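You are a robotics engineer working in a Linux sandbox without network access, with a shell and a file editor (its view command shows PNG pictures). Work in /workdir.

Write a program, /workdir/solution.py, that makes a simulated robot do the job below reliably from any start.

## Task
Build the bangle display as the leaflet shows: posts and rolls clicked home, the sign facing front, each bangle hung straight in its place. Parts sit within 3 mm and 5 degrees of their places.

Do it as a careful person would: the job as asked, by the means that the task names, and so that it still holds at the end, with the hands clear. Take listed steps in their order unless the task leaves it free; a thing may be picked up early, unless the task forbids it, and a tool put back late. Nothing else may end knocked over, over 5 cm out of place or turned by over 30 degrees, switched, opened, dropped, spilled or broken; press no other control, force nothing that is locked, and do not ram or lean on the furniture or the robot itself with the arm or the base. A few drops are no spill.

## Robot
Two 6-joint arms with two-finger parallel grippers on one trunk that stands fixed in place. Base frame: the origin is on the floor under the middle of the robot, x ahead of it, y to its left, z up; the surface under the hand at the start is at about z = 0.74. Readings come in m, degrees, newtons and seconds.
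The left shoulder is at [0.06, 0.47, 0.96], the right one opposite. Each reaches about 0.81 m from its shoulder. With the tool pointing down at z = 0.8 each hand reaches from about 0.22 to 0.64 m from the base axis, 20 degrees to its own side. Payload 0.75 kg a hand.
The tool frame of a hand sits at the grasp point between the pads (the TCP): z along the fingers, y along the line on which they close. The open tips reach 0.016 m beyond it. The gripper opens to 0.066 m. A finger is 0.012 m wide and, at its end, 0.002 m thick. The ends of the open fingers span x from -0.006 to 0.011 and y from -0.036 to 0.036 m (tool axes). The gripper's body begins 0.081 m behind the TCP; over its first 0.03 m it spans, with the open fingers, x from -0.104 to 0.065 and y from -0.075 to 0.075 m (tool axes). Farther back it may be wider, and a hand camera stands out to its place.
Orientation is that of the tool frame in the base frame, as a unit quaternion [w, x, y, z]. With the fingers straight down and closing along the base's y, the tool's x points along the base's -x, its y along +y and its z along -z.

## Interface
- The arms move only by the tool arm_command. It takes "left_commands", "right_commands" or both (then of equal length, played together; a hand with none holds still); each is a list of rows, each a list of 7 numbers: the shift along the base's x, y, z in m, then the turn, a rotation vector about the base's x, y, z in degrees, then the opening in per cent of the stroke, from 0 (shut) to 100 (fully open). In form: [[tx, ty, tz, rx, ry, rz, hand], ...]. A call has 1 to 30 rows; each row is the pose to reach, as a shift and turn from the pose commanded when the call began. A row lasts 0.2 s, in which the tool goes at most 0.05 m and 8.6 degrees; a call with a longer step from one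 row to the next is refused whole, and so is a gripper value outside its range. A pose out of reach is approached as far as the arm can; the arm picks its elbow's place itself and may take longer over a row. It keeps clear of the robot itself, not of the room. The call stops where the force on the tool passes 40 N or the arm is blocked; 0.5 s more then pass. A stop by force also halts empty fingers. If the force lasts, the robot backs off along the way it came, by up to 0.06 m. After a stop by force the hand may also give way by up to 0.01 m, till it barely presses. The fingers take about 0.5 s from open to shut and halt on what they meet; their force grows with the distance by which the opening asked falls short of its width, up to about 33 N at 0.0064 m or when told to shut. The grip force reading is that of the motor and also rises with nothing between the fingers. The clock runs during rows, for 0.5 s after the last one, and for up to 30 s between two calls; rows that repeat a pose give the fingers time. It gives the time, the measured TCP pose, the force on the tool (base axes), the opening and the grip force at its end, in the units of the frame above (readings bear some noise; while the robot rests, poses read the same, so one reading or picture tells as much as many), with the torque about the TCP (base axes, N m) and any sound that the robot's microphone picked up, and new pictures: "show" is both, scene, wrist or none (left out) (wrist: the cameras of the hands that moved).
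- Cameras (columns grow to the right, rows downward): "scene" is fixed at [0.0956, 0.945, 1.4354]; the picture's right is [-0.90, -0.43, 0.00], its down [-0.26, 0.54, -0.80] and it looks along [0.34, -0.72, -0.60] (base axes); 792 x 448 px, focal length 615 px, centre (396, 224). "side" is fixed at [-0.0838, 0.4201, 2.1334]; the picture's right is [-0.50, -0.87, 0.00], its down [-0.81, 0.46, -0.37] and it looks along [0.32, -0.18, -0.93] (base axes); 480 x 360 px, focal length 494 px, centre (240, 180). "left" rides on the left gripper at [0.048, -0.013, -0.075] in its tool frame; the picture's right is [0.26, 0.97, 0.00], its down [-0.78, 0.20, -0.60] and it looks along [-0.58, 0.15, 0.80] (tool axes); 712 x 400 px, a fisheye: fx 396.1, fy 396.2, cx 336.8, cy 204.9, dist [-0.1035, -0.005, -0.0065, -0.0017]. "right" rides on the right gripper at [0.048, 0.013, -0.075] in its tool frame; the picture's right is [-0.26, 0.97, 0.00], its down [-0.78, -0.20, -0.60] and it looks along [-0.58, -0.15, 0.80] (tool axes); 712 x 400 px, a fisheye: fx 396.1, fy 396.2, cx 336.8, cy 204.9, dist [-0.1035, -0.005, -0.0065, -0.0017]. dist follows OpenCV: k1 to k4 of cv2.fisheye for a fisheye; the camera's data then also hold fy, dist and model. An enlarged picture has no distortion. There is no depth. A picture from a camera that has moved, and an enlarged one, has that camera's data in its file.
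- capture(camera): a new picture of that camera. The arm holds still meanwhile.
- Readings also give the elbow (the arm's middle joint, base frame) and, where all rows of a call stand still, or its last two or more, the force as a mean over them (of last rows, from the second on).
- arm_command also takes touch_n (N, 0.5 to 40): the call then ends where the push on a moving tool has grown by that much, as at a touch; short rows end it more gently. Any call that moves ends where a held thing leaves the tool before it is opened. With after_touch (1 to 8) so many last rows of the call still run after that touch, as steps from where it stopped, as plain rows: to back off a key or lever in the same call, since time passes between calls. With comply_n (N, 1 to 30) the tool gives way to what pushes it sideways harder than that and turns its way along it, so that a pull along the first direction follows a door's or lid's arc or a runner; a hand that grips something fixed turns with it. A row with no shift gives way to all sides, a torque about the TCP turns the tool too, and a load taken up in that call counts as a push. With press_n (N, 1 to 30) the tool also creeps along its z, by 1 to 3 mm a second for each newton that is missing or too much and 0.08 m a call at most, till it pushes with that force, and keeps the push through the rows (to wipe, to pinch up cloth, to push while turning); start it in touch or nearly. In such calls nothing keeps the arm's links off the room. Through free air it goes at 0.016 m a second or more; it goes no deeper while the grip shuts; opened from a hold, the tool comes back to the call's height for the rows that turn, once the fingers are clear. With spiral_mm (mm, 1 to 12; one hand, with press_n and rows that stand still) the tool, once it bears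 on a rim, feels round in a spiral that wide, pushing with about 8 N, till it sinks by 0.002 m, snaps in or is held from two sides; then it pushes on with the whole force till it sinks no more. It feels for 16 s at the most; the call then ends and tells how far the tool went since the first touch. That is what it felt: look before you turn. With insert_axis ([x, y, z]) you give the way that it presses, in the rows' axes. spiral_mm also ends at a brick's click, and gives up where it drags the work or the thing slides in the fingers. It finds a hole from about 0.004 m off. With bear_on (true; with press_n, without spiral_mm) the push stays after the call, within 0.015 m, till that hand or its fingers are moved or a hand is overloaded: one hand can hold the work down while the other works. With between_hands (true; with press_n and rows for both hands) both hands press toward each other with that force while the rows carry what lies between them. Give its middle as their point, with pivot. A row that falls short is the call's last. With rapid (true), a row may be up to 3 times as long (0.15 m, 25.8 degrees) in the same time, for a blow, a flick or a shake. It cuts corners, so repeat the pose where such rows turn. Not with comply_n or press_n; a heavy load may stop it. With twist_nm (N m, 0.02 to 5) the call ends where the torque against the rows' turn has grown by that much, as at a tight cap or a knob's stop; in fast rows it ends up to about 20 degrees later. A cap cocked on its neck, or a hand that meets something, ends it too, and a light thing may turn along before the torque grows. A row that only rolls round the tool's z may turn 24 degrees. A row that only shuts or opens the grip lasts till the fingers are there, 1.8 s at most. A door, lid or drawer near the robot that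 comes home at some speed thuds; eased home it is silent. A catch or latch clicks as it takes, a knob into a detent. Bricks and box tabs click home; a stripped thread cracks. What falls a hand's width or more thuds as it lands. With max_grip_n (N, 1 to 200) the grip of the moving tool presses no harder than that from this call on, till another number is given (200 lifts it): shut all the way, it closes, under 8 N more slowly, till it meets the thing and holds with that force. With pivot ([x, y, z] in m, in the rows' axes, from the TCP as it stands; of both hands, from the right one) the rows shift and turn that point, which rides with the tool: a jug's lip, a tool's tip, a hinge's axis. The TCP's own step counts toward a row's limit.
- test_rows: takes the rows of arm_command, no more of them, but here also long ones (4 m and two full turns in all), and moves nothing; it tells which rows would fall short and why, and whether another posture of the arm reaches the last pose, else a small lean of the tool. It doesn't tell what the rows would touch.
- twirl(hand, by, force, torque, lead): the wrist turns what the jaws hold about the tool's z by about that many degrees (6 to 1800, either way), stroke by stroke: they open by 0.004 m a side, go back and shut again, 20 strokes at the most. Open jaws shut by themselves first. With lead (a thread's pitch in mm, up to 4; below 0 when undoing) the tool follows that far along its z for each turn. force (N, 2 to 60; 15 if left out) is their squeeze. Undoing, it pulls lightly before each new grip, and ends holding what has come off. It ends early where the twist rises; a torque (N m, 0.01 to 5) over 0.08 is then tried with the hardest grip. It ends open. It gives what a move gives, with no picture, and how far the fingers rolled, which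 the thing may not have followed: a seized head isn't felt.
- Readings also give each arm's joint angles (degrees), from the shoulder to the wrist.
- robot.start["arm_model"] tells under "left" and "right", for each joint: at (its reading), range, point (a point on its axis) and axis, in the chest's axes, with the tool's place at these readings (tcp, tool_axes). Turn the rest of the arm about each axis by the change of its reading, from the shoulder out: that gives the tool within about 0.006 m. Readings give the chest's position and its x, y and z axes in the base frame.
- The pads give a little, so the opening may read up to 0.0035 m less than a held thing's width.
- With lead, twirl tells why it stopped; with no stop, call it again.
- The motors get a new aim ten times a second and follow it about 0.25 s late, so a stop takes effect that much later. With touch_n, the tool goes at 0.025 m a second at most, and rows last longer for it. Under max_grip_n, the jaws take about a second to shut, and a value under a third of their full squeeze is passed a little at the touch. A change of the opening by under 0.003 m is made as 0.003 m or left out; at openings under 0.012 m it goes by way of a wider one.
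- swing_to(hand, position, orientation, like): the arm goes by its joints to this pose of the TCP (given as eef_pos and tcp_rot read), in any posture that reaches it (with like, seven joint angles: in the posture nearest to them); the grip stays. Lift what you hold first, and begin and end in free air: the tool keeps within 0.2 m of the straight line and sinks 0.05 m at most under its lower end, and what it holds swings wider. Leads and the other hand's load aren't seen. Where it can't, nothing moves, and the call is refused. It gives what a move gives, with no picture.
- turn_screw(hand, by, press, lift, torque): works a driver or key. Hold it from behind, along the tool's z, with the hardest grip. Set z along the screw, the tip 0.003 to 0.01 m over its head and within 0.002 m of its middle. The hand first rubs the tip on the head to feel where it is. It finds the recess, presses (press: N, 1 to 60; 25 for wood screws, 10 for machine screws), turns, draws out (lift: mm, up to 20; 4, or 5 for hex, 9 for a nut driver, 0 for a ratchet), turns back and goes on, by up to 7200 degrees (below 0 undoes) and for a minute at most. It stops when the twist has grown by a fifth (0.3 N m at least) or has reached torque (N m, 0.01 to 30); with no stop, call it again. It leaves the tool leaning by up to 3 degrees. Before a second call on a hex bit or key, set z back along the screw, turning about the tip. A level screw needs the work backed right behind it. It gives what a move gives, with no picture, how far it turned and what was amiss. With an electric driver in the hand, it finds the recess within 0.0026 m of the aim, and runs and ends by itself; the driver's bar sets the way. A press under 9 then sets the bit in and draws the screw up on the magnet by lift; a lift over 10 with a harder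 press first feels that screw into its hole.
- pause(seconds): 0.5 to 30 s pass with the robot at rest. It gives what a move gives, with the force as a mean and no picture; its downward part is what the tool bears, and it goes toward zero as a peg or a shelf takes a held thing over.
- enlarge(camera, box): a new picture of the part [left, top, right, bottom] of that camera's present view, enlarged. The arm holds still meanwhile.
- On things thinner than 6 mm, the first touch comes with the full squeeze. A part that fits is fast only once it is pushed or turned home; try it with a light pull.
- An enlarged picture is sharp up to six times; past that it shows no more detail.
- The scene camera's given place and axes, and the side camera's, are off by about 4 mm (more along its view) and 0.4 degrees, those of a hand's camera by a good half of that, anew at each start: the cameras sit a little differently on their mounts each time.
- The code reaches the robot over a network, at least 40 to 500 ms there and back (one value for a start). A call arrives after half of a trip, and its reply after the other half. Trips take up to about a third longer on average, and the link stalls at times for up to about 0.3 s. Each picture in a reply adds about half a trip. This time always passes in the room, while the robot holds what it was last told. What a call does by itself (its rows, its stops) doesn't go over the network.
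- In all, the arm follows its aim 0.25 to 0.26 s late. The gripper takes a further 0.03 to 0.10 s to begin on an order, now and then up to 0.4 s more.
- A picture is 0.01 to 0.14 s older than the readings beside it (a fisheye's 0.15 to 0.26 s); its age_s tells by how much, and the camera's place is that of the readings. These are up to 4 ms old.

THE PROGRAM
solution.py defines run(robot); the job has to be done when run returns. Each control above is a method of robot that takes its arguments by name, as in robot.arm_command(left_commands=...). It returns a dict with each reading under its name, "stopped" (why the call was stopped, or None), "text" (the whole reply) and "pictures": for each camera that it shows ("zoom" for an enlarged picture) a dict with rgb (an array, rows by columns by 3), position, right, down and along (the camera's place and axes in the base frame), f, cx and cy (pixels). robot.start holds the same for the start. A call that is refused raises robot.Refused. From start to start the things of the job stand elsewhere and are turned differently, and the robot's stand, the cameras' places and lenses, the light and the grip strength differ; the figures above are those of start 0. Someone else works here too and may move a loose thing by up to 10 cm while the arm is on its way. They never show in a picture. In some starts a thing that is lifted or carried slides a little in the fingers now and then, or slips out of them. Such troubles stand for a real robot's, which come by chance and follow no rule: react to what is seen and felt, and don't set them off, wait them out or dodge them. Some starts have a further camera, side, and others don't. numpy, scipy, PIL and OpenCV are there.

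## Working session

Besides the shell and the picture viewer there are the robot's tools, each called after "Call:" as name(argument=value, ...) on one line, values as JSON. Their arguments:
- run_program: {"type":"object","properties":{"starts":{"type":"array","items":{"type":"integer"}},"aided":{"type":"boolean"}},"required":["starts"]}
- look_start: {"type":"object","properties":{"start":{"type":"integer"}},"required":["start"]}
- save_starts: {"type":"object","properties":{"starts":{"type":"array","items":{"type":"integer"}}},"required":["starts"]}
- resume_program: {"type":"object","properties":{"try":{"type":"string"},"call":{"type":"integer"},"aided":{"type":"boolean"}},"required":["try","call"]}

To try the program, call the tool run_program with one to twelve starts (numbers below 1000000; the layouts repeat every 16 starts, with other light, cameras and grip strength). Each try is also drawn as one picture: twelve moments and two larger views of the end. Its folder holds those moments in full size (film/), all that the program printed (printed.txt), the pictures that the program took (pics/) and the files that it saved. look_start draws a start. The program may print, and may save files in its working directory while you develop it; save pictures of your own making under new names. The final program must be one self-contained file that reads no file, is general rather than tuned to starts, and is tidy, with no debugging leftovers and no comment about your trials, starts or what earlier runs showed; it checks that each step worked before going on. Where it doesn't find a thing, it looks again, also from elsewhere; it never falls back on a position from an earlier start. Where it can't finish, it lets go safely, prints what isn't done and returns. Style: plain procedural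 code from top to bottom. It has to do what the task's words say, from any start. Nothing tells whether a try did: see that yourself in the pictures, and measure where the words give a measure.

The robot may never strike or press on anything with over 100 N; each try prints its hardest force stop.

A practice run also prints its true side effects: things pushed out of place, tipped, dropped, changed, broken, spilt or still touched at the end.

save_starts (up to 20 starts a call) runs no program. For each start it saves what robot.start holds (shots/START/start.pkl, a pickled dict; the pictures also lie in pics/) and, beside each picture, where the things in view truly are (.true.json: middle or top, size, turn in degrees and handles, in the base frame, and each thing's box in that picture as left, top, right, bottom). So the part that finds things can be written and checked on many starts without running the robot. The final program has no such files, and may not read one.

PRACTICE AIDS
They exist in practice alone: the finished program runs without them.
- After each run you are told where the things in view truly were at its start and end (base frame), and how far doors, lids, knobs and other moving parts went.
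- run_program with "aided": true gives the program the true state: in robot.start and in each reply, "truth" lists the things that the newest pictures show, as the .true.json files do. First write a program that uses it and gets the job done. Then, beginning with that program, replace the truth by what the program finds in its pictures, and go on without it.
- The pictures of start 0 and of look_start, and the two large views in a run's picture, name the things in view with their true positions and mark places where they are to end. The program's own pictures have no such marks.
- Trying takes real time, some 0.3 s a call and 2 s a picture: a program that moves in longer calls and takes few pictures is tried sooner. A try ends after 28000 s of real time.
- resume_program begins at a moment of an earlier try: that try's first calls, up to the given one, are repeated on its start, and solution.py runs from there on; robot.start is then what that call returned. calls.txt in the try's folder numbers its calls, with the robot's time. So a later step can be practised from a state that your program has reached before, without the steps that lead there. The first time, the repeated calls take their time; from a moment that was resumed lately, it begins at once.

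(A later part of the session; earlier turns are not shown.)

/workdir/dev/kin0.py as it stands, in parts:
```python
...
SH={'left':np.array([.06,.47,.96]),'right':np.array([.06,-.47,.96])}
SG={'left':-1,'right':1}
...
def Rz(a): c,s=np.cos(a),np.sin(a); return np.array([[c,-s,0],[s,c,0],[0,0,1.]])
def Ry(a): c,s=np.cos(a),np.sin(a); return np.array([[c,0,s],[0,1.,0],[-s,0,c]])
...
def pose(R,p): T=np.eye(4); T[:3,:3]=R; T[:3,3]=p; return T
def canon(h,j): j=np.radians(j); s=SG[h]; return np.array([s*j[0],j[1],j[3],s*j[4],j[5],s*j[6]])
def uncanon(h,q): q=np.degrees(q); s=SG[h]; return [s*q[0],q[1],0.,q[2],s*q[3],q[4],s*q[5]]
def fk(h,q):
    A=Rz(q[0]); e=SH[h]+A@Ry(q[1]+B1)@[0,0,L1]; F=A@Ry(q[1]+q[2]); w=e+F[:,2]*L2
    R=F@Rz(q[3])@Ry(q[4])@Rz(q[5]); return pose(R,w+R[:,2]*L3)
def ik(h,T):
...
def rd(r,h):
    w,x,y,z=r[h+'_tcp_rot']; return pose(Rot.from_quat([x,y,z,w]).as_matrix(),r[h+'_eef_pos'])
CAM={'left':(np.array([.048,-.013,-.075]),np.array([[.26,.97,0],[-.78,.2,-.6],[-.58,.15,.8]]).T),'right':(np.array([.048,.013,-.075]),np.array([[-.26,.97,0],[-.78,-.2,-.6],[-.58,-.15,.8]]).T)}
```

View /tmp/a.png

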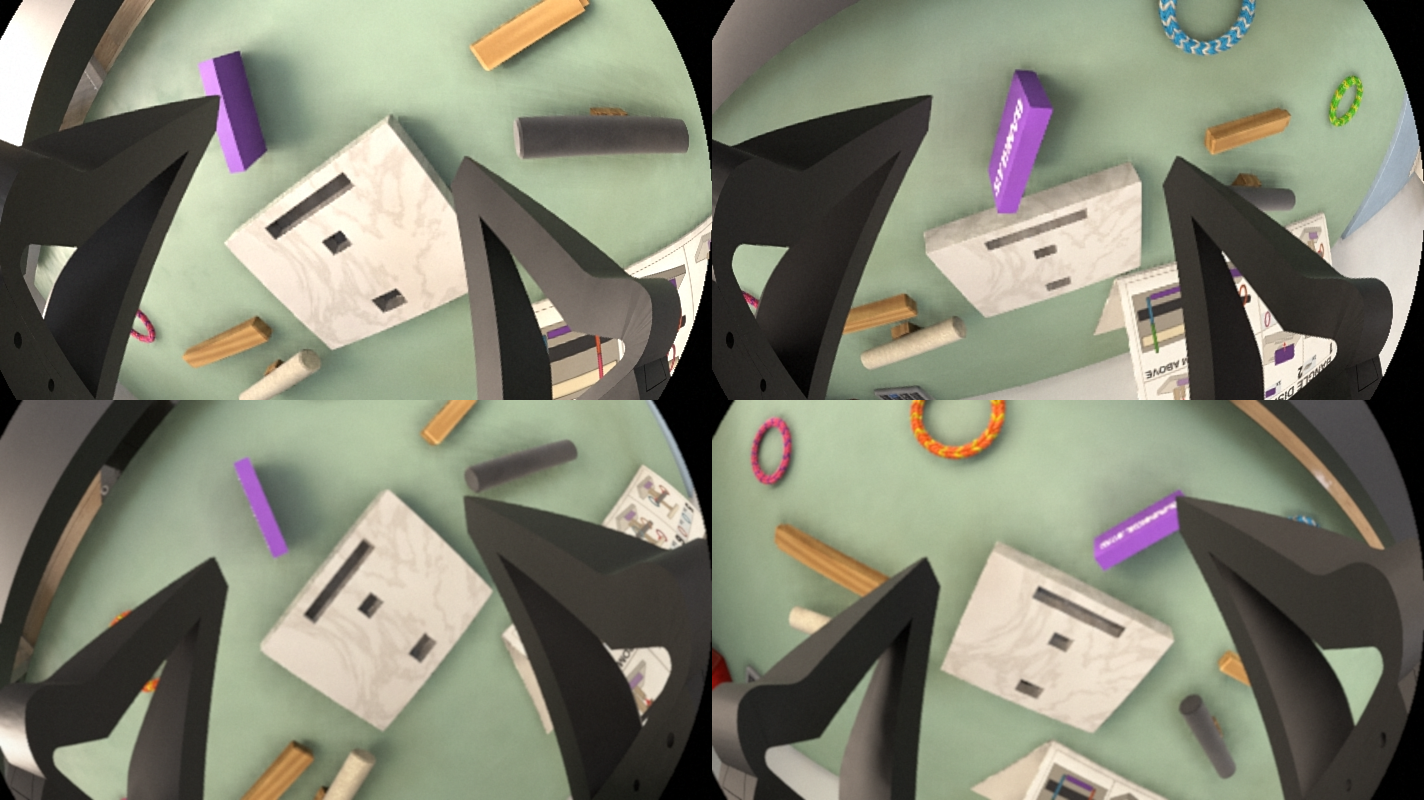

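```bash
cd /workdir; cat > dev/vis0.py <<'E'
import numpy as np,cv2,json
from scipy.spatial import ConvexHull
from kin0 import *
def inv(T): return pose(T[:3,:3].T,-T[:3,:3].T@T[:3,3])
def app(T,P): return np.asarray(P)@T[:3,:3].T+T[:3,3]
def rv(v): return Rot.from_rotvec(v).as_matrix()
def ex(d): return pose(rv(d[3:]),d[:3])
def lg(T): return np.r_[T[:3,3],Rot.from_matrix(T[:3,:3]).as_rotvec()]
def campose(c): return pose(Rot.from_matrix(np.array([c['right'],c['down'],c['along']]).T).as_matrix(),c['position'])
def proj(c,P):
    if 'dist' in c:
        r=np.maximum(np.hypot(P[...,0],P[...,1]),1e-9); t=np.minimum(np.arctan2(r,P[...,2]),1.25); k=c['dist']; t2=t*t
        s=t*(1+t2*(k[0]+t2*(k[1]+t2*(k[2]+t2*k[3]))))/r
    else: s=1/np.maximum(P[...,2],1e-3)
    return np.stack([c['cx']-.5+c['f']*s*P[...,0],c['cy']-.5+c.get('fy',c['f'])*s*P[...,1]],-1)
def hull(V):
    V=np.asarray(V,float); H=ConvexHull(V); E=[]
    for i,(s,nb) in enumerate(zip(H.simplices,H.neighbors)):
        for k in range(3):
            j=nb[k]
            if j>i and H.equations[i,:3]@H.equations[j,:3]<.99999: E.append([s[k-1],s[k-2],i,j])
    E=np.array(E); return dict(a=V[E[:,0]],b=V[E[:,1]],f=H.equations[E[:,2]],g=H.equations[E[:,3]],pl=np.unique(H.equations.round(7),axis=0))
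def block(levels,x=0): return hull([(x+sx*a/2,sy*b/2,z) for z,a,b in levels for sx in(-1,1) for sy in(-1,1)])
def cyl(levels,z):
    t=np.arange(32)*np.pi/16+.01
    return hull([(r*np.cos(a),y,z+r*np.sin(a)) for y,r in levels for a in t])
def rim(x,a,b,z,up=1):
    V=np.array([(x-a/2,-b/2,z),(x+a/2,-b/2,z),(x+a/2,b/2,z),(x-a/2,b/2,z)]); return dict(a=V,b=np.roll(V,-1,0),up=up)
def hidden(H,o,P,m=0.):
    A=H['pl'][:,:3]@o+H['pl'][:,3]-m; D=(P-o)@H['pl'][:,:3].T
    with np.errstate(divide='ignore',invalid='ignore'): t=-A/D
    t0=np.where(D<0,t,0).max(1); t1=np.where(D>0,t,1).min(1)
    return np.minimum(t1,1)>np.maximum(t0,0)
def samples(M,o,step):
    P=[];Tn=[];K=[]
    def add(a,b,kind):
        if not len(a): return
        L=np.linalg.norm(b-a,axis=1); c=np.r_[0,np.cumsum(L)]; s=np.arange(step/2,c[-1],step); i=np.searchsorted(c,s)-1; d=(b-a)[i]/L[i,None]
        P.append(a[i]+d*(s-c[i])[:,None]); Tn.append(d); K.append(np.full(len(s),kind))
    for H in M.get('hulls',[]):
        f=H['f'][:,:3]@o+H['f'][:,3]>0; g=H['g'][:,:3]@o+H['g'][:,3]>0
        add(H['a'][f^g],H['b'][f^g],0)
        k=f&g&((H['f'][:,:3]*H['g'][:,:3]).sum(1)<.3); add(H['a'][k],H['b'][k],1)
    for R in M.get('rims',[]):
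        if (o[2]-R['a'][0,2])*R['up']>0: add(R['a'],R['b'],2)
    P,Tn,K=np.vstack(P),np.vstack(Tn),np.concatenate(K); ok=np.ones(len(P),bool)
    for H in M.get('hulls',[]): ok&=~hidden(H,o,P,-1e-4)
    return P[ok],Tn[ok],K[ok]
def prep(c):
    if 'lab' not in c: c['lab']=cv2.cvtColor(c['rgb'].astype(np.float32)/255,cv2.COLOR_RGB2Lab)*np.float32([1,1.5,1.5])
    return c['lab']
def search(c,u,n,w,prefer):
    s=np.arange(-w-1.5,w+1.51,.5); t=n[:,::-1]*[1,-1]; pr=0
    for k in(-1.5,0,1.5):
        q=(u[:,None]+s[None,:,None]*n[:,None]+k*t[:,None]).astype(np.float32); pr=pr+cv2.remap(prep(c),q[...,0],q[...,1],cv2.INTER_CUBIC,borderMode=cv2.BORDER_REPLICATE)/3
    g=np.linalg.norm(pr[:,4:]+pr[:,3:-1]-pr[:,1:-3]-pr[:,:-4],axis=2)/2; s=s[2:-2]
    pk=(g[:,1:-1]>=g[:,:-2])&(g[:,1:-1]>=g[:,2:])
    i=(np.where(pk,g[:,1:-1],0)*np.exp(-.5*(s[1:-1]/prefer)**2)).argmax(1)+1; r=np.arange(len(u)); a,b,d=g[r,i-1],g[r,i],g[r,i+1]
    return s[i]+.25*np.clip((a-d)/np.minimum(a-2*b+d,-1e-6),-1,1),np.where(pk[r,i-1],b,0)
def measure(c,M,T,w,step,mask=None):
    P,Tn,K=samples(M,inv(T)[:3,3],step); u=proj(c,app(T,P)); t=proj(c,app(T,P+Tn*1e-4))-u; t/=np.linalg.norm(t,axis=1)[:,None]+1e-12; n=t[:,::-1]*[1,-1]
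    h,wd=c['rgb'].shape[:2]; ok=(u[:,0]>3)&(u[:,0]<wd-4)&(u[:,1]>3)&(u[:,1]<h-4)
    if mask is not None: ok[ok]&=~mask[u[ok,1].astype(int),u[ok,0].astype(int)]
    P,u,n,K=P[ok],u[ok],n[ok],K[ok]; d,g=search(c,u,n,w,w*.7); return P,u,n,K,d,g
def fit(c,M,T,ws,step=.002,mask=None,sig=(.02,.02,.02,.1,.1,.1)):
    T0=T
    for w in ws:
        P,u,n,K,d,g=measure(c,M,T,w,step,mask); tgt=u+n*d[:,None]
        for it in range(4):
            u=proj(c,app(T,P)); r=((tgt-u)*n).sum(1)
            J=np.stack([((proj(c,app(T@ex(e*1e-5),P))-u)*n).sum(1)/1e-5 for e in np.eye(6)],1)
            W=np.clip((g-2)/6,0,1)/(1+(r/max(w/5,.5))**2)**2; Pr=np.diag(1/np.array(sig)**2)
            T=T@ex(np.linalg.solve(J.T@(J*W[:,None])+Pr,J.T@(W*r)-Pr@lg(inv(T0)@T)))
    return T,(abs(r)<1).mean(),J.T@(J*W[:,None])
def draw(im,c,M,T,col=(255,0,0),k=1,step=.001):
    P,_,K=samples(M,inv(T)[:3,3],step)
    for u in (proj(c,app(T,P))+.5)*k-.5:
        x,y=int(round(u[0])),int(round(u[1]))
        if 0<=x<im.shape[1] and 0<=y<im.shape[0]: im[y,x]=col
def load(f):
    c=json.load(open(f[:-4]+'.json')); c['rgb']=cv2.imread(f)[...,::-1].copy(); return c
def plinth(p=(.0005,.0005,.0005)):
    return dict(hulls=[block([(0,.14,.17),(.024,.14,.17)])],rims=[rim(-.054,.012+p[0]*2,.08+p[0]*2,.024),rim(-.02,.014+p[1]*2,.018+p[1]*2,.024),rim(.045,.016+p[2]*2,.024+p[2]*2,.024)])
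E
cat > dev/an2.py <<'E'
import sys; sys.path.insert(0,'dev')
from vis0 import *
from PIL import Image
np.set_printoptions(suppress=True,linewidth=200,precision=2)
def truth(s):
    th={}
    for c in ['scene','side','left','right']:
        for t in json.load(open(f'shots/{s}/pics/000_{c}.true.json'))['things']: th[t['name']]=t
    return th
def rect(c,T,z,xr,yr,k):
    X,Y=np.meshgrid(np.arange(xr[0],xr[1],1/k),np.arange(yr[0],yr[1],1/k),indexing='ij')
    u=proj(c,app(T,np.stack([X*1e-3,Y*1e-3,X*0+z],-1))).astype(np.float32); return cv2.remap(c['rgb'],u[...,0],u[...,1],cv2.INTER_CUBIC)
if __name__=='__main__':
  outs=[]
  for s in [0,2,6,8]:
    c=load(f'runs/004_start{s}/pics/001_zoom.png'); P=truth(s)['marble plinth']['centre']
    T=inv(campose(c))@pose(np.eye(3),[P[0],P[1],.74]); M=plinth(); M0=dict(hulls=M['hulls'])
    T,q,_=fit(c,M0,T,[40,30,20,10,5,3,2],sig=(.01,.01,.01,.01,.01,.01)); print(s,q,lg(campose(c)@T)*1e3)
    im=c['rgb'].copy(); draw(im,c,M,T); outs.append(im)
    o=rect(c,T,.024,(-75,75),(-90,90),10).astype(float).mean(2)
    from scipy.signal import find_peaks
    def pk(v,o0): g=abs(np.gradient(cv2.GaussianBlur(v[None],(0,0),2)[0])); p,_=find_peaks(g,height=1.5); return np.round(p/10+o0,1)
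    print(' x',pk(o[:,860:940].mean(1),-75))
    for x in(-54,-20,45): print(' y',x,pk(o[(x+75)*10-30:(x+75)*10+30].mean(0),-90))
  Image.fromarray(np.vstack([np.hstack(outs[:2]),np.hstack(outs[2:])])).save('/tmp/a.png')
E
python3 dev/an2.py
```

```text
0 0.7983539094650206 [435.2  203.04 788.03 -61.41  11.53 -20.03]
 x [-70.  -61.6 -52.5 -46.8 -46.2 -42.4 -40.4 -39.7 -21.1  -7.3  39.9  47.3  55.8  71.8]
 y -54 [-84.9 -46.2  25.4  64.8  84.8  87.1]
 y -20 [-85.  -45.6 -18.9  -3.8  -2.2  64.8  85.   87.2]
 y 45 [-85.1 -22.6 -21.5  -7.4  -0.4   0.6   1.5  64.9  85.2]
2 0.948019801980198 [556.17  -0.29 739.87   2.49   0.46   1.78]
 x [-70.  -69.3 -60.6 -58.5 -52.4 -47.7 -47.  -27.5 -26.4 -12.8 -12.1  36.7  53.   69.2  70. ]
 y -54 [-85.  -40.6  40.3  41.2  84.9]
 y -20 [-85.   -9.5   4.8   9.2  10.1  85.1]
 y 45 [-85.  -12.4   1.9  12.2  13.1  85.1]
6 0.9041916167664671 [467.6    3.46 730.11   3.39   4.94   2.06]
 x [-72.8 -72.  -64.  -63.1 -62.3 -50.2 -49.3 -30.3 -29.5 -28.6 -14.6 -13.7  34.8  35.8  36.7  52.9  53.9  69.   70.   71. ]
 y -54 [-85.9 -85.3 -41.8 -41.1 -40.4  38.7  40.4  41.   41.6  84.1  84.9  85.7]
 y -20 [-85.9 -85.3 -10.5  -9.8  -9.1   8.3   9.1   9.7  84.2  85.   85.7]
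 y 45 [-86.8 -86.1 -85.4 -13.6 -12.9 -12.1  12.1  12.8  84.2  85.   85.8]
8 0.854122621564482 [473.07  28.21 700.12  43.72  27.9   20.56]
 x [-69.9 -69.1 -62.9 -62.2 -56.3 -55.6 -35.6 -34.8 -34.  -19.2 -18.4  33.4  34.2  51.3  69.2  70. ]
 y -54 [-85.  -84.1  84.8]
 y -20 [-85.  -84.1  -8.7   9.9  10.8  85. ]
 y 45 [-84.9 -84.1 -11.5  13.1  14.   85.4]
```

View /tmp/a.png

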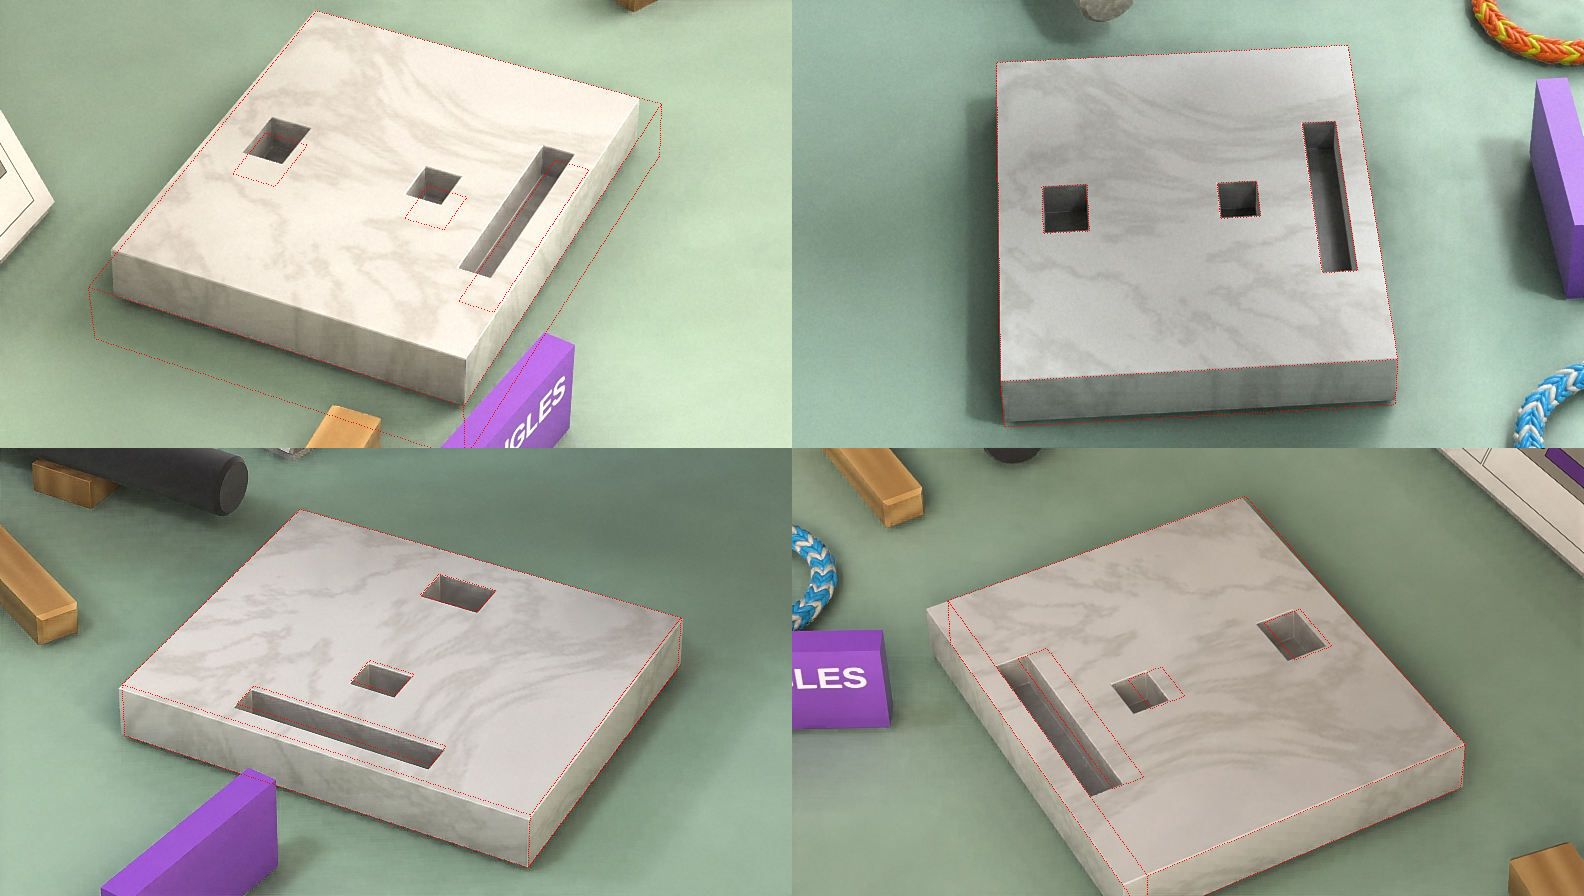

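```bash
cd /workdir; cat > dev/an3.py <<'E'
import sys; sys.path.insert(0,'dev')
from vis0 import *
from an2 import truth
from PIL import Image
np.set_printoptions(suppress=True,linewidth=200,precision=2)
def feats(rgb):
    l=np.log(cv2.GaussianBlur(rgb.astype(np.float32),(0,0),.8)+6)
    F=np.stack([l[...,1]-(l[...,0]+l[...,2])/2,l[...,0]-l[...,2],l.mean(2)],-1)
    m=(F[...,0]>.08)&(F[...,0]<.35)&(abs(F[...,1])<.45)&(F[...,2]>4); ref=np.median(F[m],0)
    return F,ref
ims=[]
for s in range(16):
    for cam in['left','right']:
        c=load(f'shots/{s}/pics/000_{cam}.png'); F,ref=feats(c['rgb']); print(s,cam,ref,end=' | ' if cam=='left' else '\n')
        if (s+(cam=='left'))%2==0 and s<12: ims.append(cv2.resize(c['rgb'],None,fx=.72,fy=.72,interpolation=cv2.INTER_AREA))
Image.fromarray(np.vstack([np.hstack(ims[k:k+3]) for k in range(0,12,3)])).save('/tmp/a.png')
for s in range(16):
    import pickle; d=pickle.load(open(f'shots/{s}/start.pkl','rb'))
    if s<3:
      for h in SH:
        c=d['pictures'][h]; print(c['f'],c['fy'],c['cx'],c['cy'],c['dist'], (inv(rd(d,h))@campose(c))[:3].round(4).tolist())
E
python3 dev/an3.py
```

```text
0 left [0.13 0.09 5.17] | 0 right [0.13 0.07 5.12]
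1 left [0.15 0.01 4.99] | 1 right [0.14 0.07 5.02]
2 left [ 0.13 -0.04  5.17] | 2 right [ 0.14 -0.03  5.3 ]
3 left [0.13 0.09 5.08] | 3 right [0.14 0.1  5.07]
4 left [ 0.13 -0.12  4.94] | 4 right [ 0.14 -0.1   4.94]
5 left [0.15 0.11 5.13] | 5 right [0.15 0.04 5.05]
6 left [ 0.12 -0.02  4.88] | 6 right [0.13 0.02 4.78]
7 left [0.2  0.25 5.16] | 7 right [0.14 0.12 4.98]
8 left [0.13 0.04 5.01] | 8 right [0.14 0.04 4.96]
9 left [ 0.14 -0.07  5.14] | 9 right [ 0.13 -0.11  5.11]
10 left [ 0.12 -0.01  4.98] | 10 right [0.14 0.   4.97]
11 left [0.14 0.   5.07] | 11 right [0.13 0.12 4.98]
12 left [ 0.13 -0.01  4.78] | 12 right [0.14 0.02 4.94]
13 left [ 0.13 -0.05  5.1 ] | 13 right [ 0.14 -0.09  4.85]
14 left [ 0.11 -0.09  5.1 ] | 14 right [ 0.12 -0.09  4.73]
15 left [0.13 0.01 5.01] | 15 right [ 0.13 -0.01  5.04]
396.1 396.2 336.8 204.9 [-0.1  -0.01 -0.01 -0.  ] [[0.2545, -0.7756, -0.5776, 0.0471], [0.9671, 0.2043, 0.1517, -0.0132], [0.0004, -0.5972, 0.8021, -0.0763]]
396.1 396.2 336.8 204.9 [-0.1  -0.01 -0.01 -0.  ] [[-0.2577, -0.7756, -0.5762, 0.0481], [0.9662, -0.2063, -0.1545, 0.0116], [0.001, -0.5966, 0.8025, -0.0748]]
396.1 396.2 336.8 204.9 [-0.1  -0.01 -0.01 -0.  ] [[0.2568, -0.7746, -0.578, 0.0474], [0.9665, 0.2059, 0.1534, -0.0119], [0.0002, -0.598, 0.8015, -0.0761]]
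396.1 396.2 336.8 204.9 [-0.1  -0.01 -0.01 -0.  ] [[-0.2567, -0.7748, -0.5777, 0.0471], [0.9665, -0.207, -0.1518, 0.0124], [-0.002, -0.5973, 0.802, -0.0746]]
396.1 396.2 336.8 204.9 [-0.1  -0.01 -0.01 -0.  ] [[0.2579, -0.7762, -0.5753, 0.0479], [0.9662, 0.2069, 0.154, -0.0132], [-0.0005, -0.5956, 0.8033, -0.0761]]
396.1 396.2 336.8 204.9 [-0.1  -0.01 -0.01 -0.  ] [[-0.2551, -0.7765, -0.5762, 0.0482], [0.9669, -0.2053, -0.1514, 0.0125], [-0.0007, -0.5958, 0.8032, -0.0748]]
```

View /tmp/a.png

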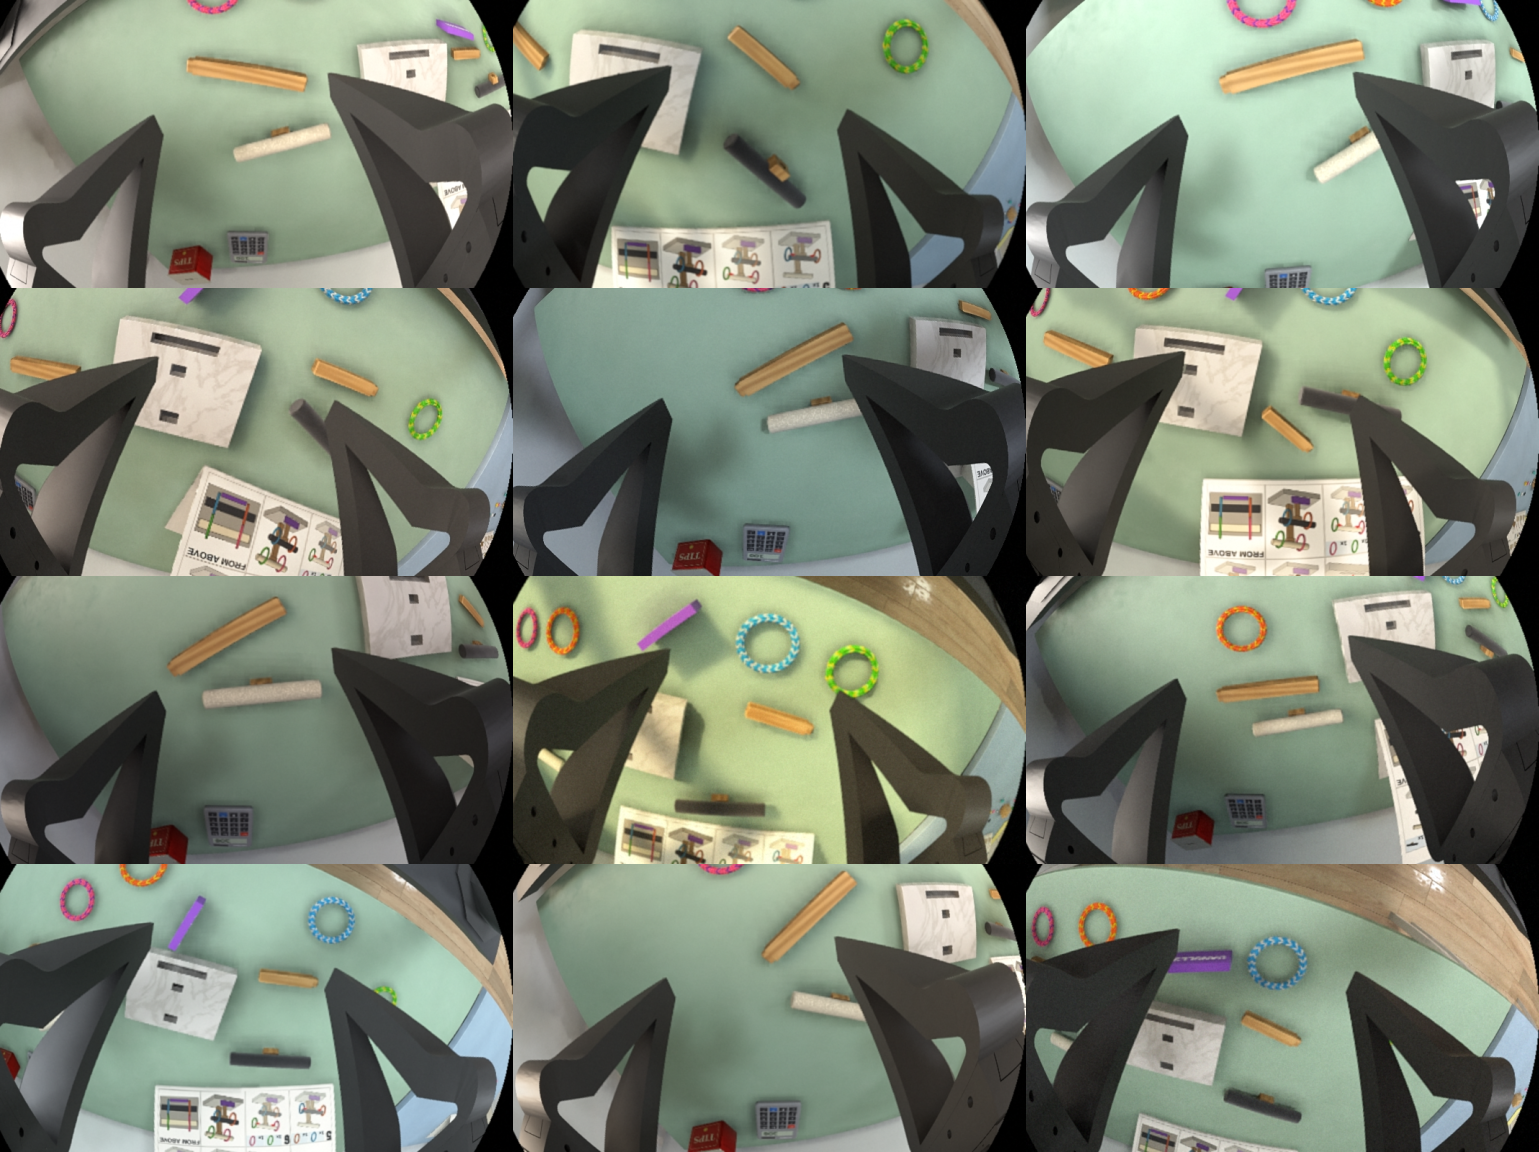

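```bash
cd /workdir; cat > dev/exlib.py <<'E'
import pickle,time
LOG=[]; S={}; OUT=[]
def call(name,**kw):
    r=getattr(S['robot'],name)(**kw)
    if 'left_eef_pos' in r: S['r']=r
    LOG.append((name,kw,r,dict(S['cmd']),S['r'])); return r
def play(h,Ts,g=100,**kw):
    C=S['cmd'][h]
    rows=[[*map(float,T[:3,3]-C[:3,3]),*map(float,Rot.from_matrix(T[:3,:3]@C[:3,:3].T).as_rotvec(degrees=True)),g] for T in Ts]
    S['cmd'][h]=Ts[-1]
    return call('arm_command',**{h+'_commands':rows},**kw)
def swing(h,T):
    q0=canon(h,S['r'][h+'_joint angles']); qs=ik(h,T)
    if not qs: OUT.append('no ik'); return False
    q=min(qs,key=lambda q:abs(q-q0).sum()); x,y,z,w=Rot.from_matrix(T[:3,:3]).as_quat(); S['cmd'][h]=T
    try: r=call('swing_to',hand=h,position=[float(v) for v in T[:3,3]],orientation=[float(v) for v in (w,x,y,z)],like=[float(v) for v in uncanon(h,q)])
    except S['robot'].Refused as e: OUT.append(('refused',str(e))); return False
    return True
def view(h,tgt,az,el,roll,dist):
    a=np.array([np.cos(az)*np.cos(el),np.sin(az)*np.cos(el),-np.sin(el)]); rt=np.array([-np.sin(az),np.cos(az),0]); dn=np.cross(a,rt)
    Rc=np.array([rt,dn,a]).T@Rz(roll); p,M=CAM[h]; M=Rot.from_matrix(M).as_matrix(); R=Rc@M.T
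    return pose(R,tgt-a*dist-R@p)
def zoom_scene(p,h):
    c=S['robot'].start['pictures']['scene']; d=p-c['position']; z=d@c['along']
    u=np.array([c['cx']+c['f']*(d@c['right'])/z,c['cy']+c['f']*(d@c['down'])/z]); r=max(c['f']*h/z,37)
    return call('enlarge',camera='scene',box=[int(b) for b in [max(0,u[0]-r*1.76),max(0,u[1]-r),min(792,u[0]+r*1.76),min(448,u[1]+r)]])
def run(robot):
    S.update(robot=robot,r=robot.start,cmd={h:rd(robot.start,h) for h in SH})
    try: body(robot)
    finally:
        pickle.dump(LOG,open('log.pkl','wb')); open('out.txt','w').write('\n'.join(map(str,OUT)))
E
cat > dev/ex2.py <<'E'
def body(robot):
    c=robot.start['pictures']['scene']
    swing('right',pose(Rz(.3)@Ry(np.pi),[.3,-.45,1.05]))
    p=np.array([.44,.22,.93]); a=p-c['position']; a/=np.linalg.norm(a)
    z=np.array([0,0,-1.]); z-=a*(a@z); z/=np.linalg.norm(z); x=np.cross(a,z)
    R=np.array([x,a,z]).T
    for k,Rk in enumerate([R,R@Rz(np.pi/2),R@Rz(np.pi),R@Rz(-np.pi/2)]):
        T=pose(Rk,p)
        if swing('left',T):
            zoom_scene(p-z*.09,.13)
            if k in(0,1): zoom_scene(p-z*.03,.055)
            if k==1: play('left',[T]*3,0); zoom_scene(p-z*.03,.055); play('left',[T]*3,100)
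    for h in SH:
        T=pose(Rz(SG[h]*.5)@Ry(np.pi+.5),[.33,-SG[h]*.56,.86]); swing(h,T)
        for g in [100,60,30,0,100]:
            play(h,[T]*4,g); call('capture',camera=h)
        call('enlarge',camera=h,box=[137,0,537,400])
        call('enlarge',camera=h,box=[20,20,692,380])
    h='left'; rng=np.random.default_rng(1)
    T=pose(Ry(np.pi-1),[.5,.08,.93]); swing(h,T); q0=ik(h,T)[0]
    for mode in range(5):
        E=[]
        for k in range(8):
            q=q0+rng.normal(0,.006,6); play(h,[fk(h,q+rng.normal(0,.015,6))]); w=np.radians([.35,.75,.75,.55,.4,.55])
            if mode==0: path=[q]*2
            if mode==1: path=[q+w*2.5*a for a in [1,-.85,.7,-.55,.4,-.25,.1,0]]
            if mode==2: path=[q+w*2.5*a for a in [1,1,-.8,-.8,.6,.6,-.45,-.45,.3,.3,-.15,-.15,0]]
            if mode==3: path=[q+w*3*a for a in [1,1,.8,.6,.4,.2,0,0]]
            if mode==4: path=[q+w*3*a for a in [1,1,1,0,0]]
            r=play(h,[fk(h,v) for v in path]); M=rd(r,h); qm=min(ik(h,M),key=lambda v:abs(v-q).sum())
            E.append(np.r_[np.degrees(qm-q),(M-fk(h,q))[:3,3]*1e3])
        OUT.append((mode,np.mean(E,0).round(2).tolist(),np.std(E,0).round(2).tolist()))
E
cat dev/kin0.py dev/exlib.py dev/ex2.py > solution.py
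```

```text
(no output)
```

Call:
run_program(starts=[2])

```text
start 2: the program crashed; ended at 61 s after 59 calls; force stops 0; side effects: none; picture: runs/006_start2/film.png
truly, at the start (base frame, m): orange bangle middle [0.389, -0.129, 0.745], turned -79.0 degrees; blue bangle middle [0.407, 0.114, 0.745], turned -147.0 degrees; pink bangle middle [0.389, -0.278, 0.745], turned -94.0 degrees; green bangle middle [0.371, 0.26, 0.745], turned -82.0 degrees; name sign middle [0.41, -0.001, 0.76], turned -89.0 degrees; short post middle [0.515, 0.238, 0.747], turned 171.0 degrees; black roll middle [0.644, 0.195, 0.753], turned -104.0 degrees; tall post middle [0.479, -0.266, 0.748], turned 1.0 degrees; cream roll middle [0.608, -0.194, 0.759], turned -68.0 degrees; marble plinth middle [0.555, 0.0, 0.752], turned -90.0 degrees
truly, at the end (base frame, m): orange bangle middle [0.389, -0.129, 0.745], turned -79.0 degrees; blue bangle middle [0.407, 0.114, 0.745], turned -147.0 degrees; pink bangle middle [0.389, -0.278, 0.745], turned -94.0 degrees; green bangle middle [0.371, 0.26, 0.745], turned -82.0 degrees; name sign middle [0.41, -0.001, 0.76], turned -89.0 degrees; short post middle [0.515, 0.238, 0.747], turned 171.0 degrees; black roll middle [0.644, 0.195, 0.753], turned -104.0 degrees; tall post middle [0.479, -0.266, 0.748], turned 1.0 degrees; cream roll middle [0.608, -0.194, 0.759], turned -68.0 degrees; marble plinth middle [0.555, 0.0, 0.752], turned -90.0 degrees; leaflet middle [0.892, 0.143, 0.873], turned -108.0 degrees
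Traceback (most recent call last):
  File "solution.py", line 56, in run
    try: body(robot)
         ~~~~^^^^^^^
  File "solution.py", line 88, in body
    r=play(h,[fk(h,v) for v in path]); M=rd(r,h); qm=min(ik(h,M),key=lambda v:abs(v-q).sum())
  File "solution.py", line 38, in play
    return call('arm_command',**{h+'_commands':rows},**kw)
  File "solution.py", line 31, in call
    r=getattr(S['robot'],name)(**kw)
Refused: row 2 steps farther than a row can; nothing moved
```

```bash
cd /workdir; cat runs/006_start2/out.txt; ls runs/006_start2/pics | grep png | tr '\n' ' '; python3 -c "
import glob,numpy as np
from PIL import Image
fs=sorted(glob.glob('runs/006_start2/pics/*zoom*.png'))
ims=[np.array(Image.open(f).convert('RGB')) for f in fs]; print([i.shape for i in ims])
Image.fromarray(np.vstack([np.hstack(ims[0:2]),np.hstack(ims[2:4]),np.hstack(ims[4:6])])).save('/tmp/a.png')
"
```

```text
(0, [0.03, 1.01, 0.69, -0.18, -0.08, -0.08, -2.22, 3.11, -14.76], [0.21, 0.19, 0.3, 0.17, 0.26, 0.22, 1.9, 1.68, 2.38])000_left.png 000_right.png 000_scene.png 000_side.png 003_zoom.png 005_zoom.png 007_zoom.png 008_zoom.png 011_zoom.png 015_zoom.png 017_zoom.png 021_left.png 023_left.png 025_left.png 028_left.png 030_left.png 031_zoom.png 032_zoom.png 036_right.png 038_right.png 040_right.png 043_right.png 045_right.png 046_zoom.png 047_zoom.png [(448, 792, 3), (448, 792, 3), (448, 792, 3), (448, 792, 3), (448, 792, 3), (448, 792, 3), (448, 792, 3), (712, 712, 3), (712, 712, 3), (712, 712, 3), (712, 712, 3)]
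```

View /tmp/a.png

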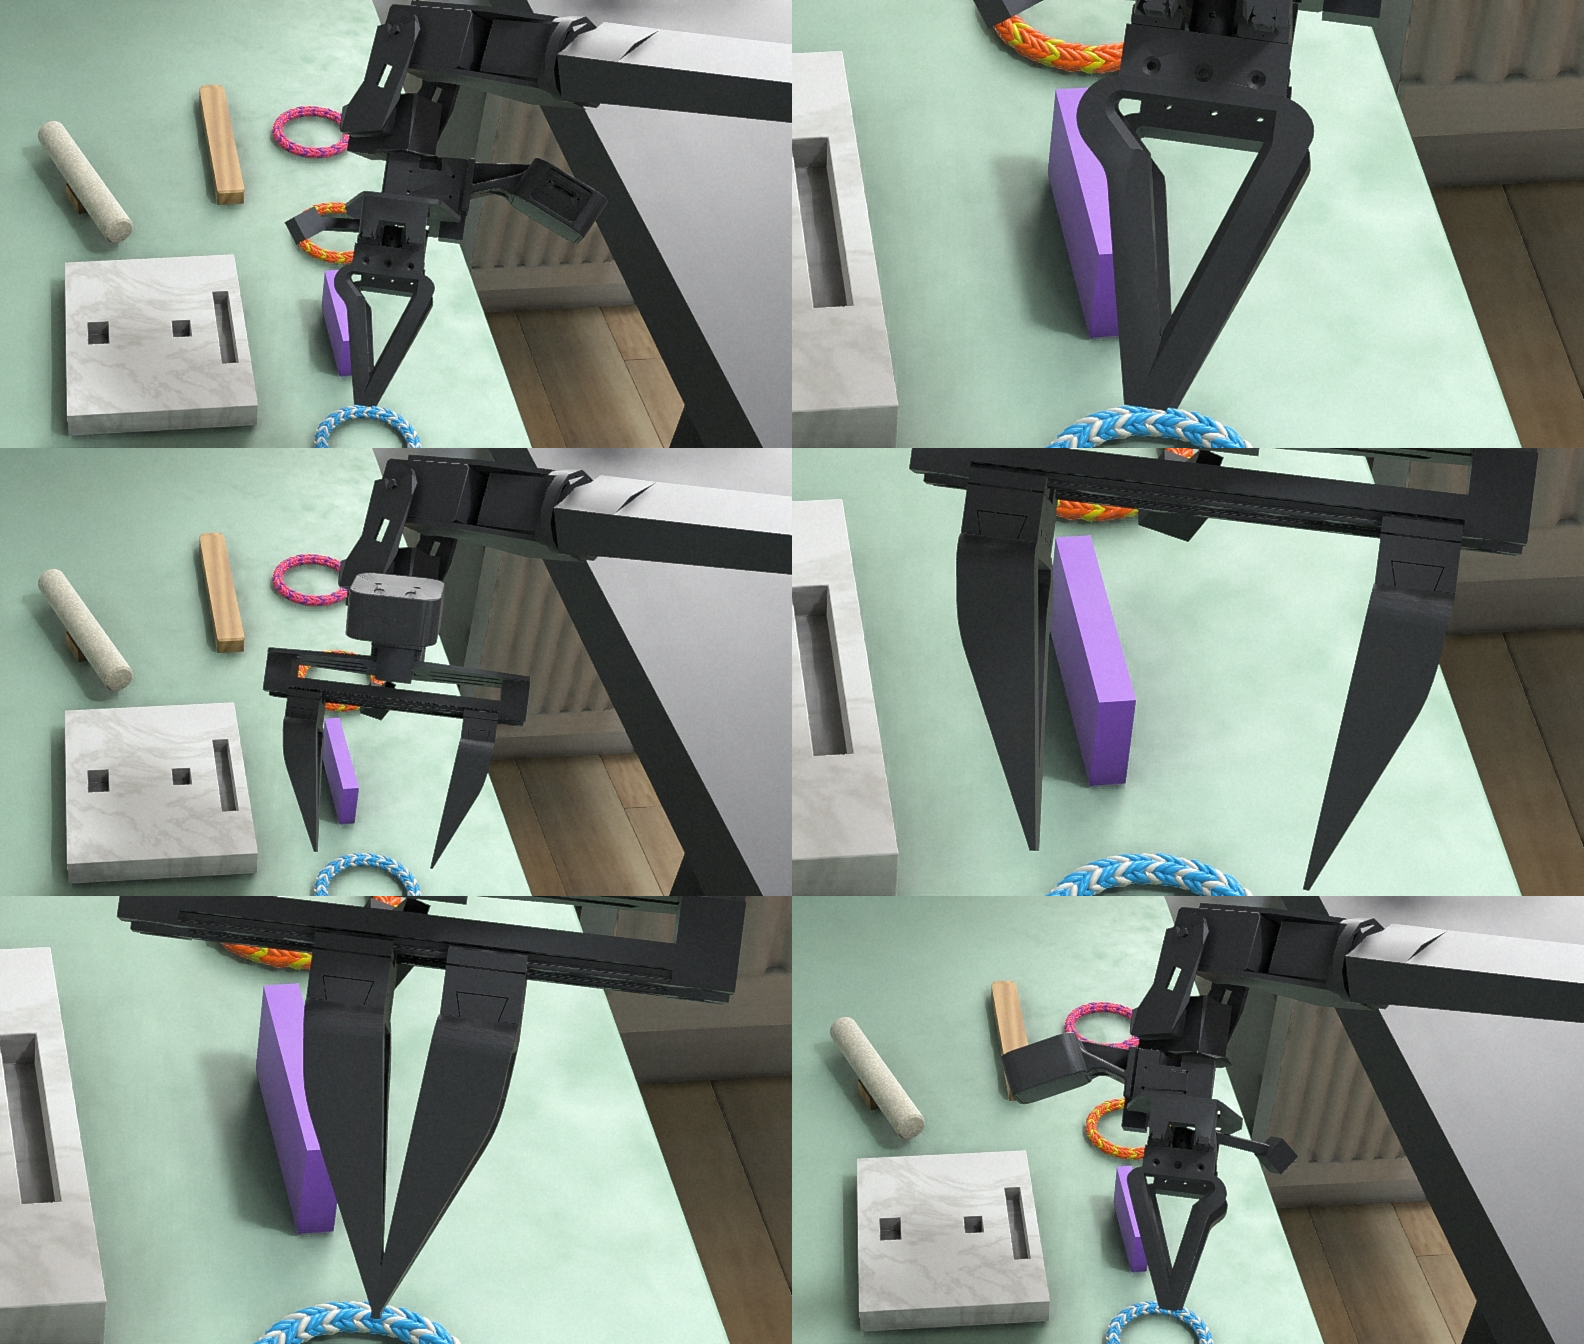

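```bash
cd /workdir; cat > dev/an4.py <<'E'
import sys,pickle; sys.path.insert(0,'dev')
from vis0 import *
from PIL import Image
L=pickle.load(open('runs/006_start2/log.pkl','rb'))
Z=[(r['pictures']['zoom'],rd(last,'left')) for n,kw,r,cmd,last in L if n=='enlarge' and kw['camera']=='scene']
def rect(c,T,ax,off,ar,zr,k,grid):
    Zz,A=np.meshgrid(np.arange(zr[0],zr[1],1/k),np.arange(ar[0],ar[1],1/k),indexing='ij')
    P=np.zeros(A.shape+(3,)); P[...,ax]=A; P[...,2]=Zz; P[...,1-ax]=off
    u=proj(c,app(inv(campose(c))@T,P*1e-3)).astype(np.float32); im=cv2.remap(c['rgb'],u[...,0],u[...,1],cv2.INTER_CUBIC)
    im=(255*(im/255.)**.6).astype(np.uint8)
    for a in range(ar[0]//grid*grid,ar[1],grid):
        x=int((a-ar[0])*k)
        if x>=0: im[::3,x]=(255,0,0); cv2.putText(im,str(a),(x+1,10),0,.33,(255,255,0))
    for z in range(zr[0]//grid*grid,zr[1],grid):
        y=int((z-zr[0])*k)
        if y>=0: im[y,::3]=(255,0,0); cv2.putText(im,str(z),(0,y-1),0,.33,(255,255,0))
    return im
a=rect(*Z[0],0,0,(-120,80),(-230,30),2.5,20); b=rect(*Z[2],1,0,(-100,100),(-230,30),2.5,20)
c=rect(*Z[1],0,-40,(-50,50),(-100,30),5,10); d=rect(*Z[4],1,0,(-50,50),(-100,30),5,10)
Image.fromarray(np.hstack([a,b,c,d])).save('/tmp/a.png')
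def P(k,n): return np.array(Image.open(f'runs/006_start2/pics/{k:03d}_{n}.png').convert('RGB'))
g=lambda im:(255*(im/255.)**.7).astype(np.uint8)
Image.fromarray(g(np.vstack([np.hstack([P(21,'left'),P(25,'left')]),np.hstack([P(28,'left'),P(43,'right')]),np.hstack([P(31,'zoom')[100:500],P(32,'zoom')[150:550]])]))).save('/tmp/b.png')
for n,kw,r,cmd,last in L:
    if n=='capture' and kw['camera']=='left': print(last['left_width'],last['left_grip_force'],end='; ')
    if n=='enlarge' and kw['camera']=='left': print({k:v for k,v in r['pictures']['zoom'].items() if k!='rgb'})
E
python3 dev/an4.py
```

```text
0.0659 0.1; 0.04 0.2; 0.0198 0.1; 0.0 20.8; 0.0659 0.0; {'position': array([0.3181, 0.5503, 0.9443]), 'right': array([0.272 , 0.9555, 0.115 ]), 'down': array([ 0.9493, -0.2859,  0.1305]), 'along': array([ 0.1576,  0.0737, -0.9848]), 'f': 522.1, 'cx': 355.4, 'cy': 368.0, 'age_s': 0.194}
{'position': array([0.3181, 0.5503, 0.9443]), 'right': array([0.272 , 0.9554, 0.115 ]), 'down': array([ 0.9493, -0.2859,  0.1305]), 'along': array([ 0.1576,  0.0737, -0.9848]), 'f': 166.0, 'cx': 355.9, 'cy': 355.9, 'age_s': 0.21}
```

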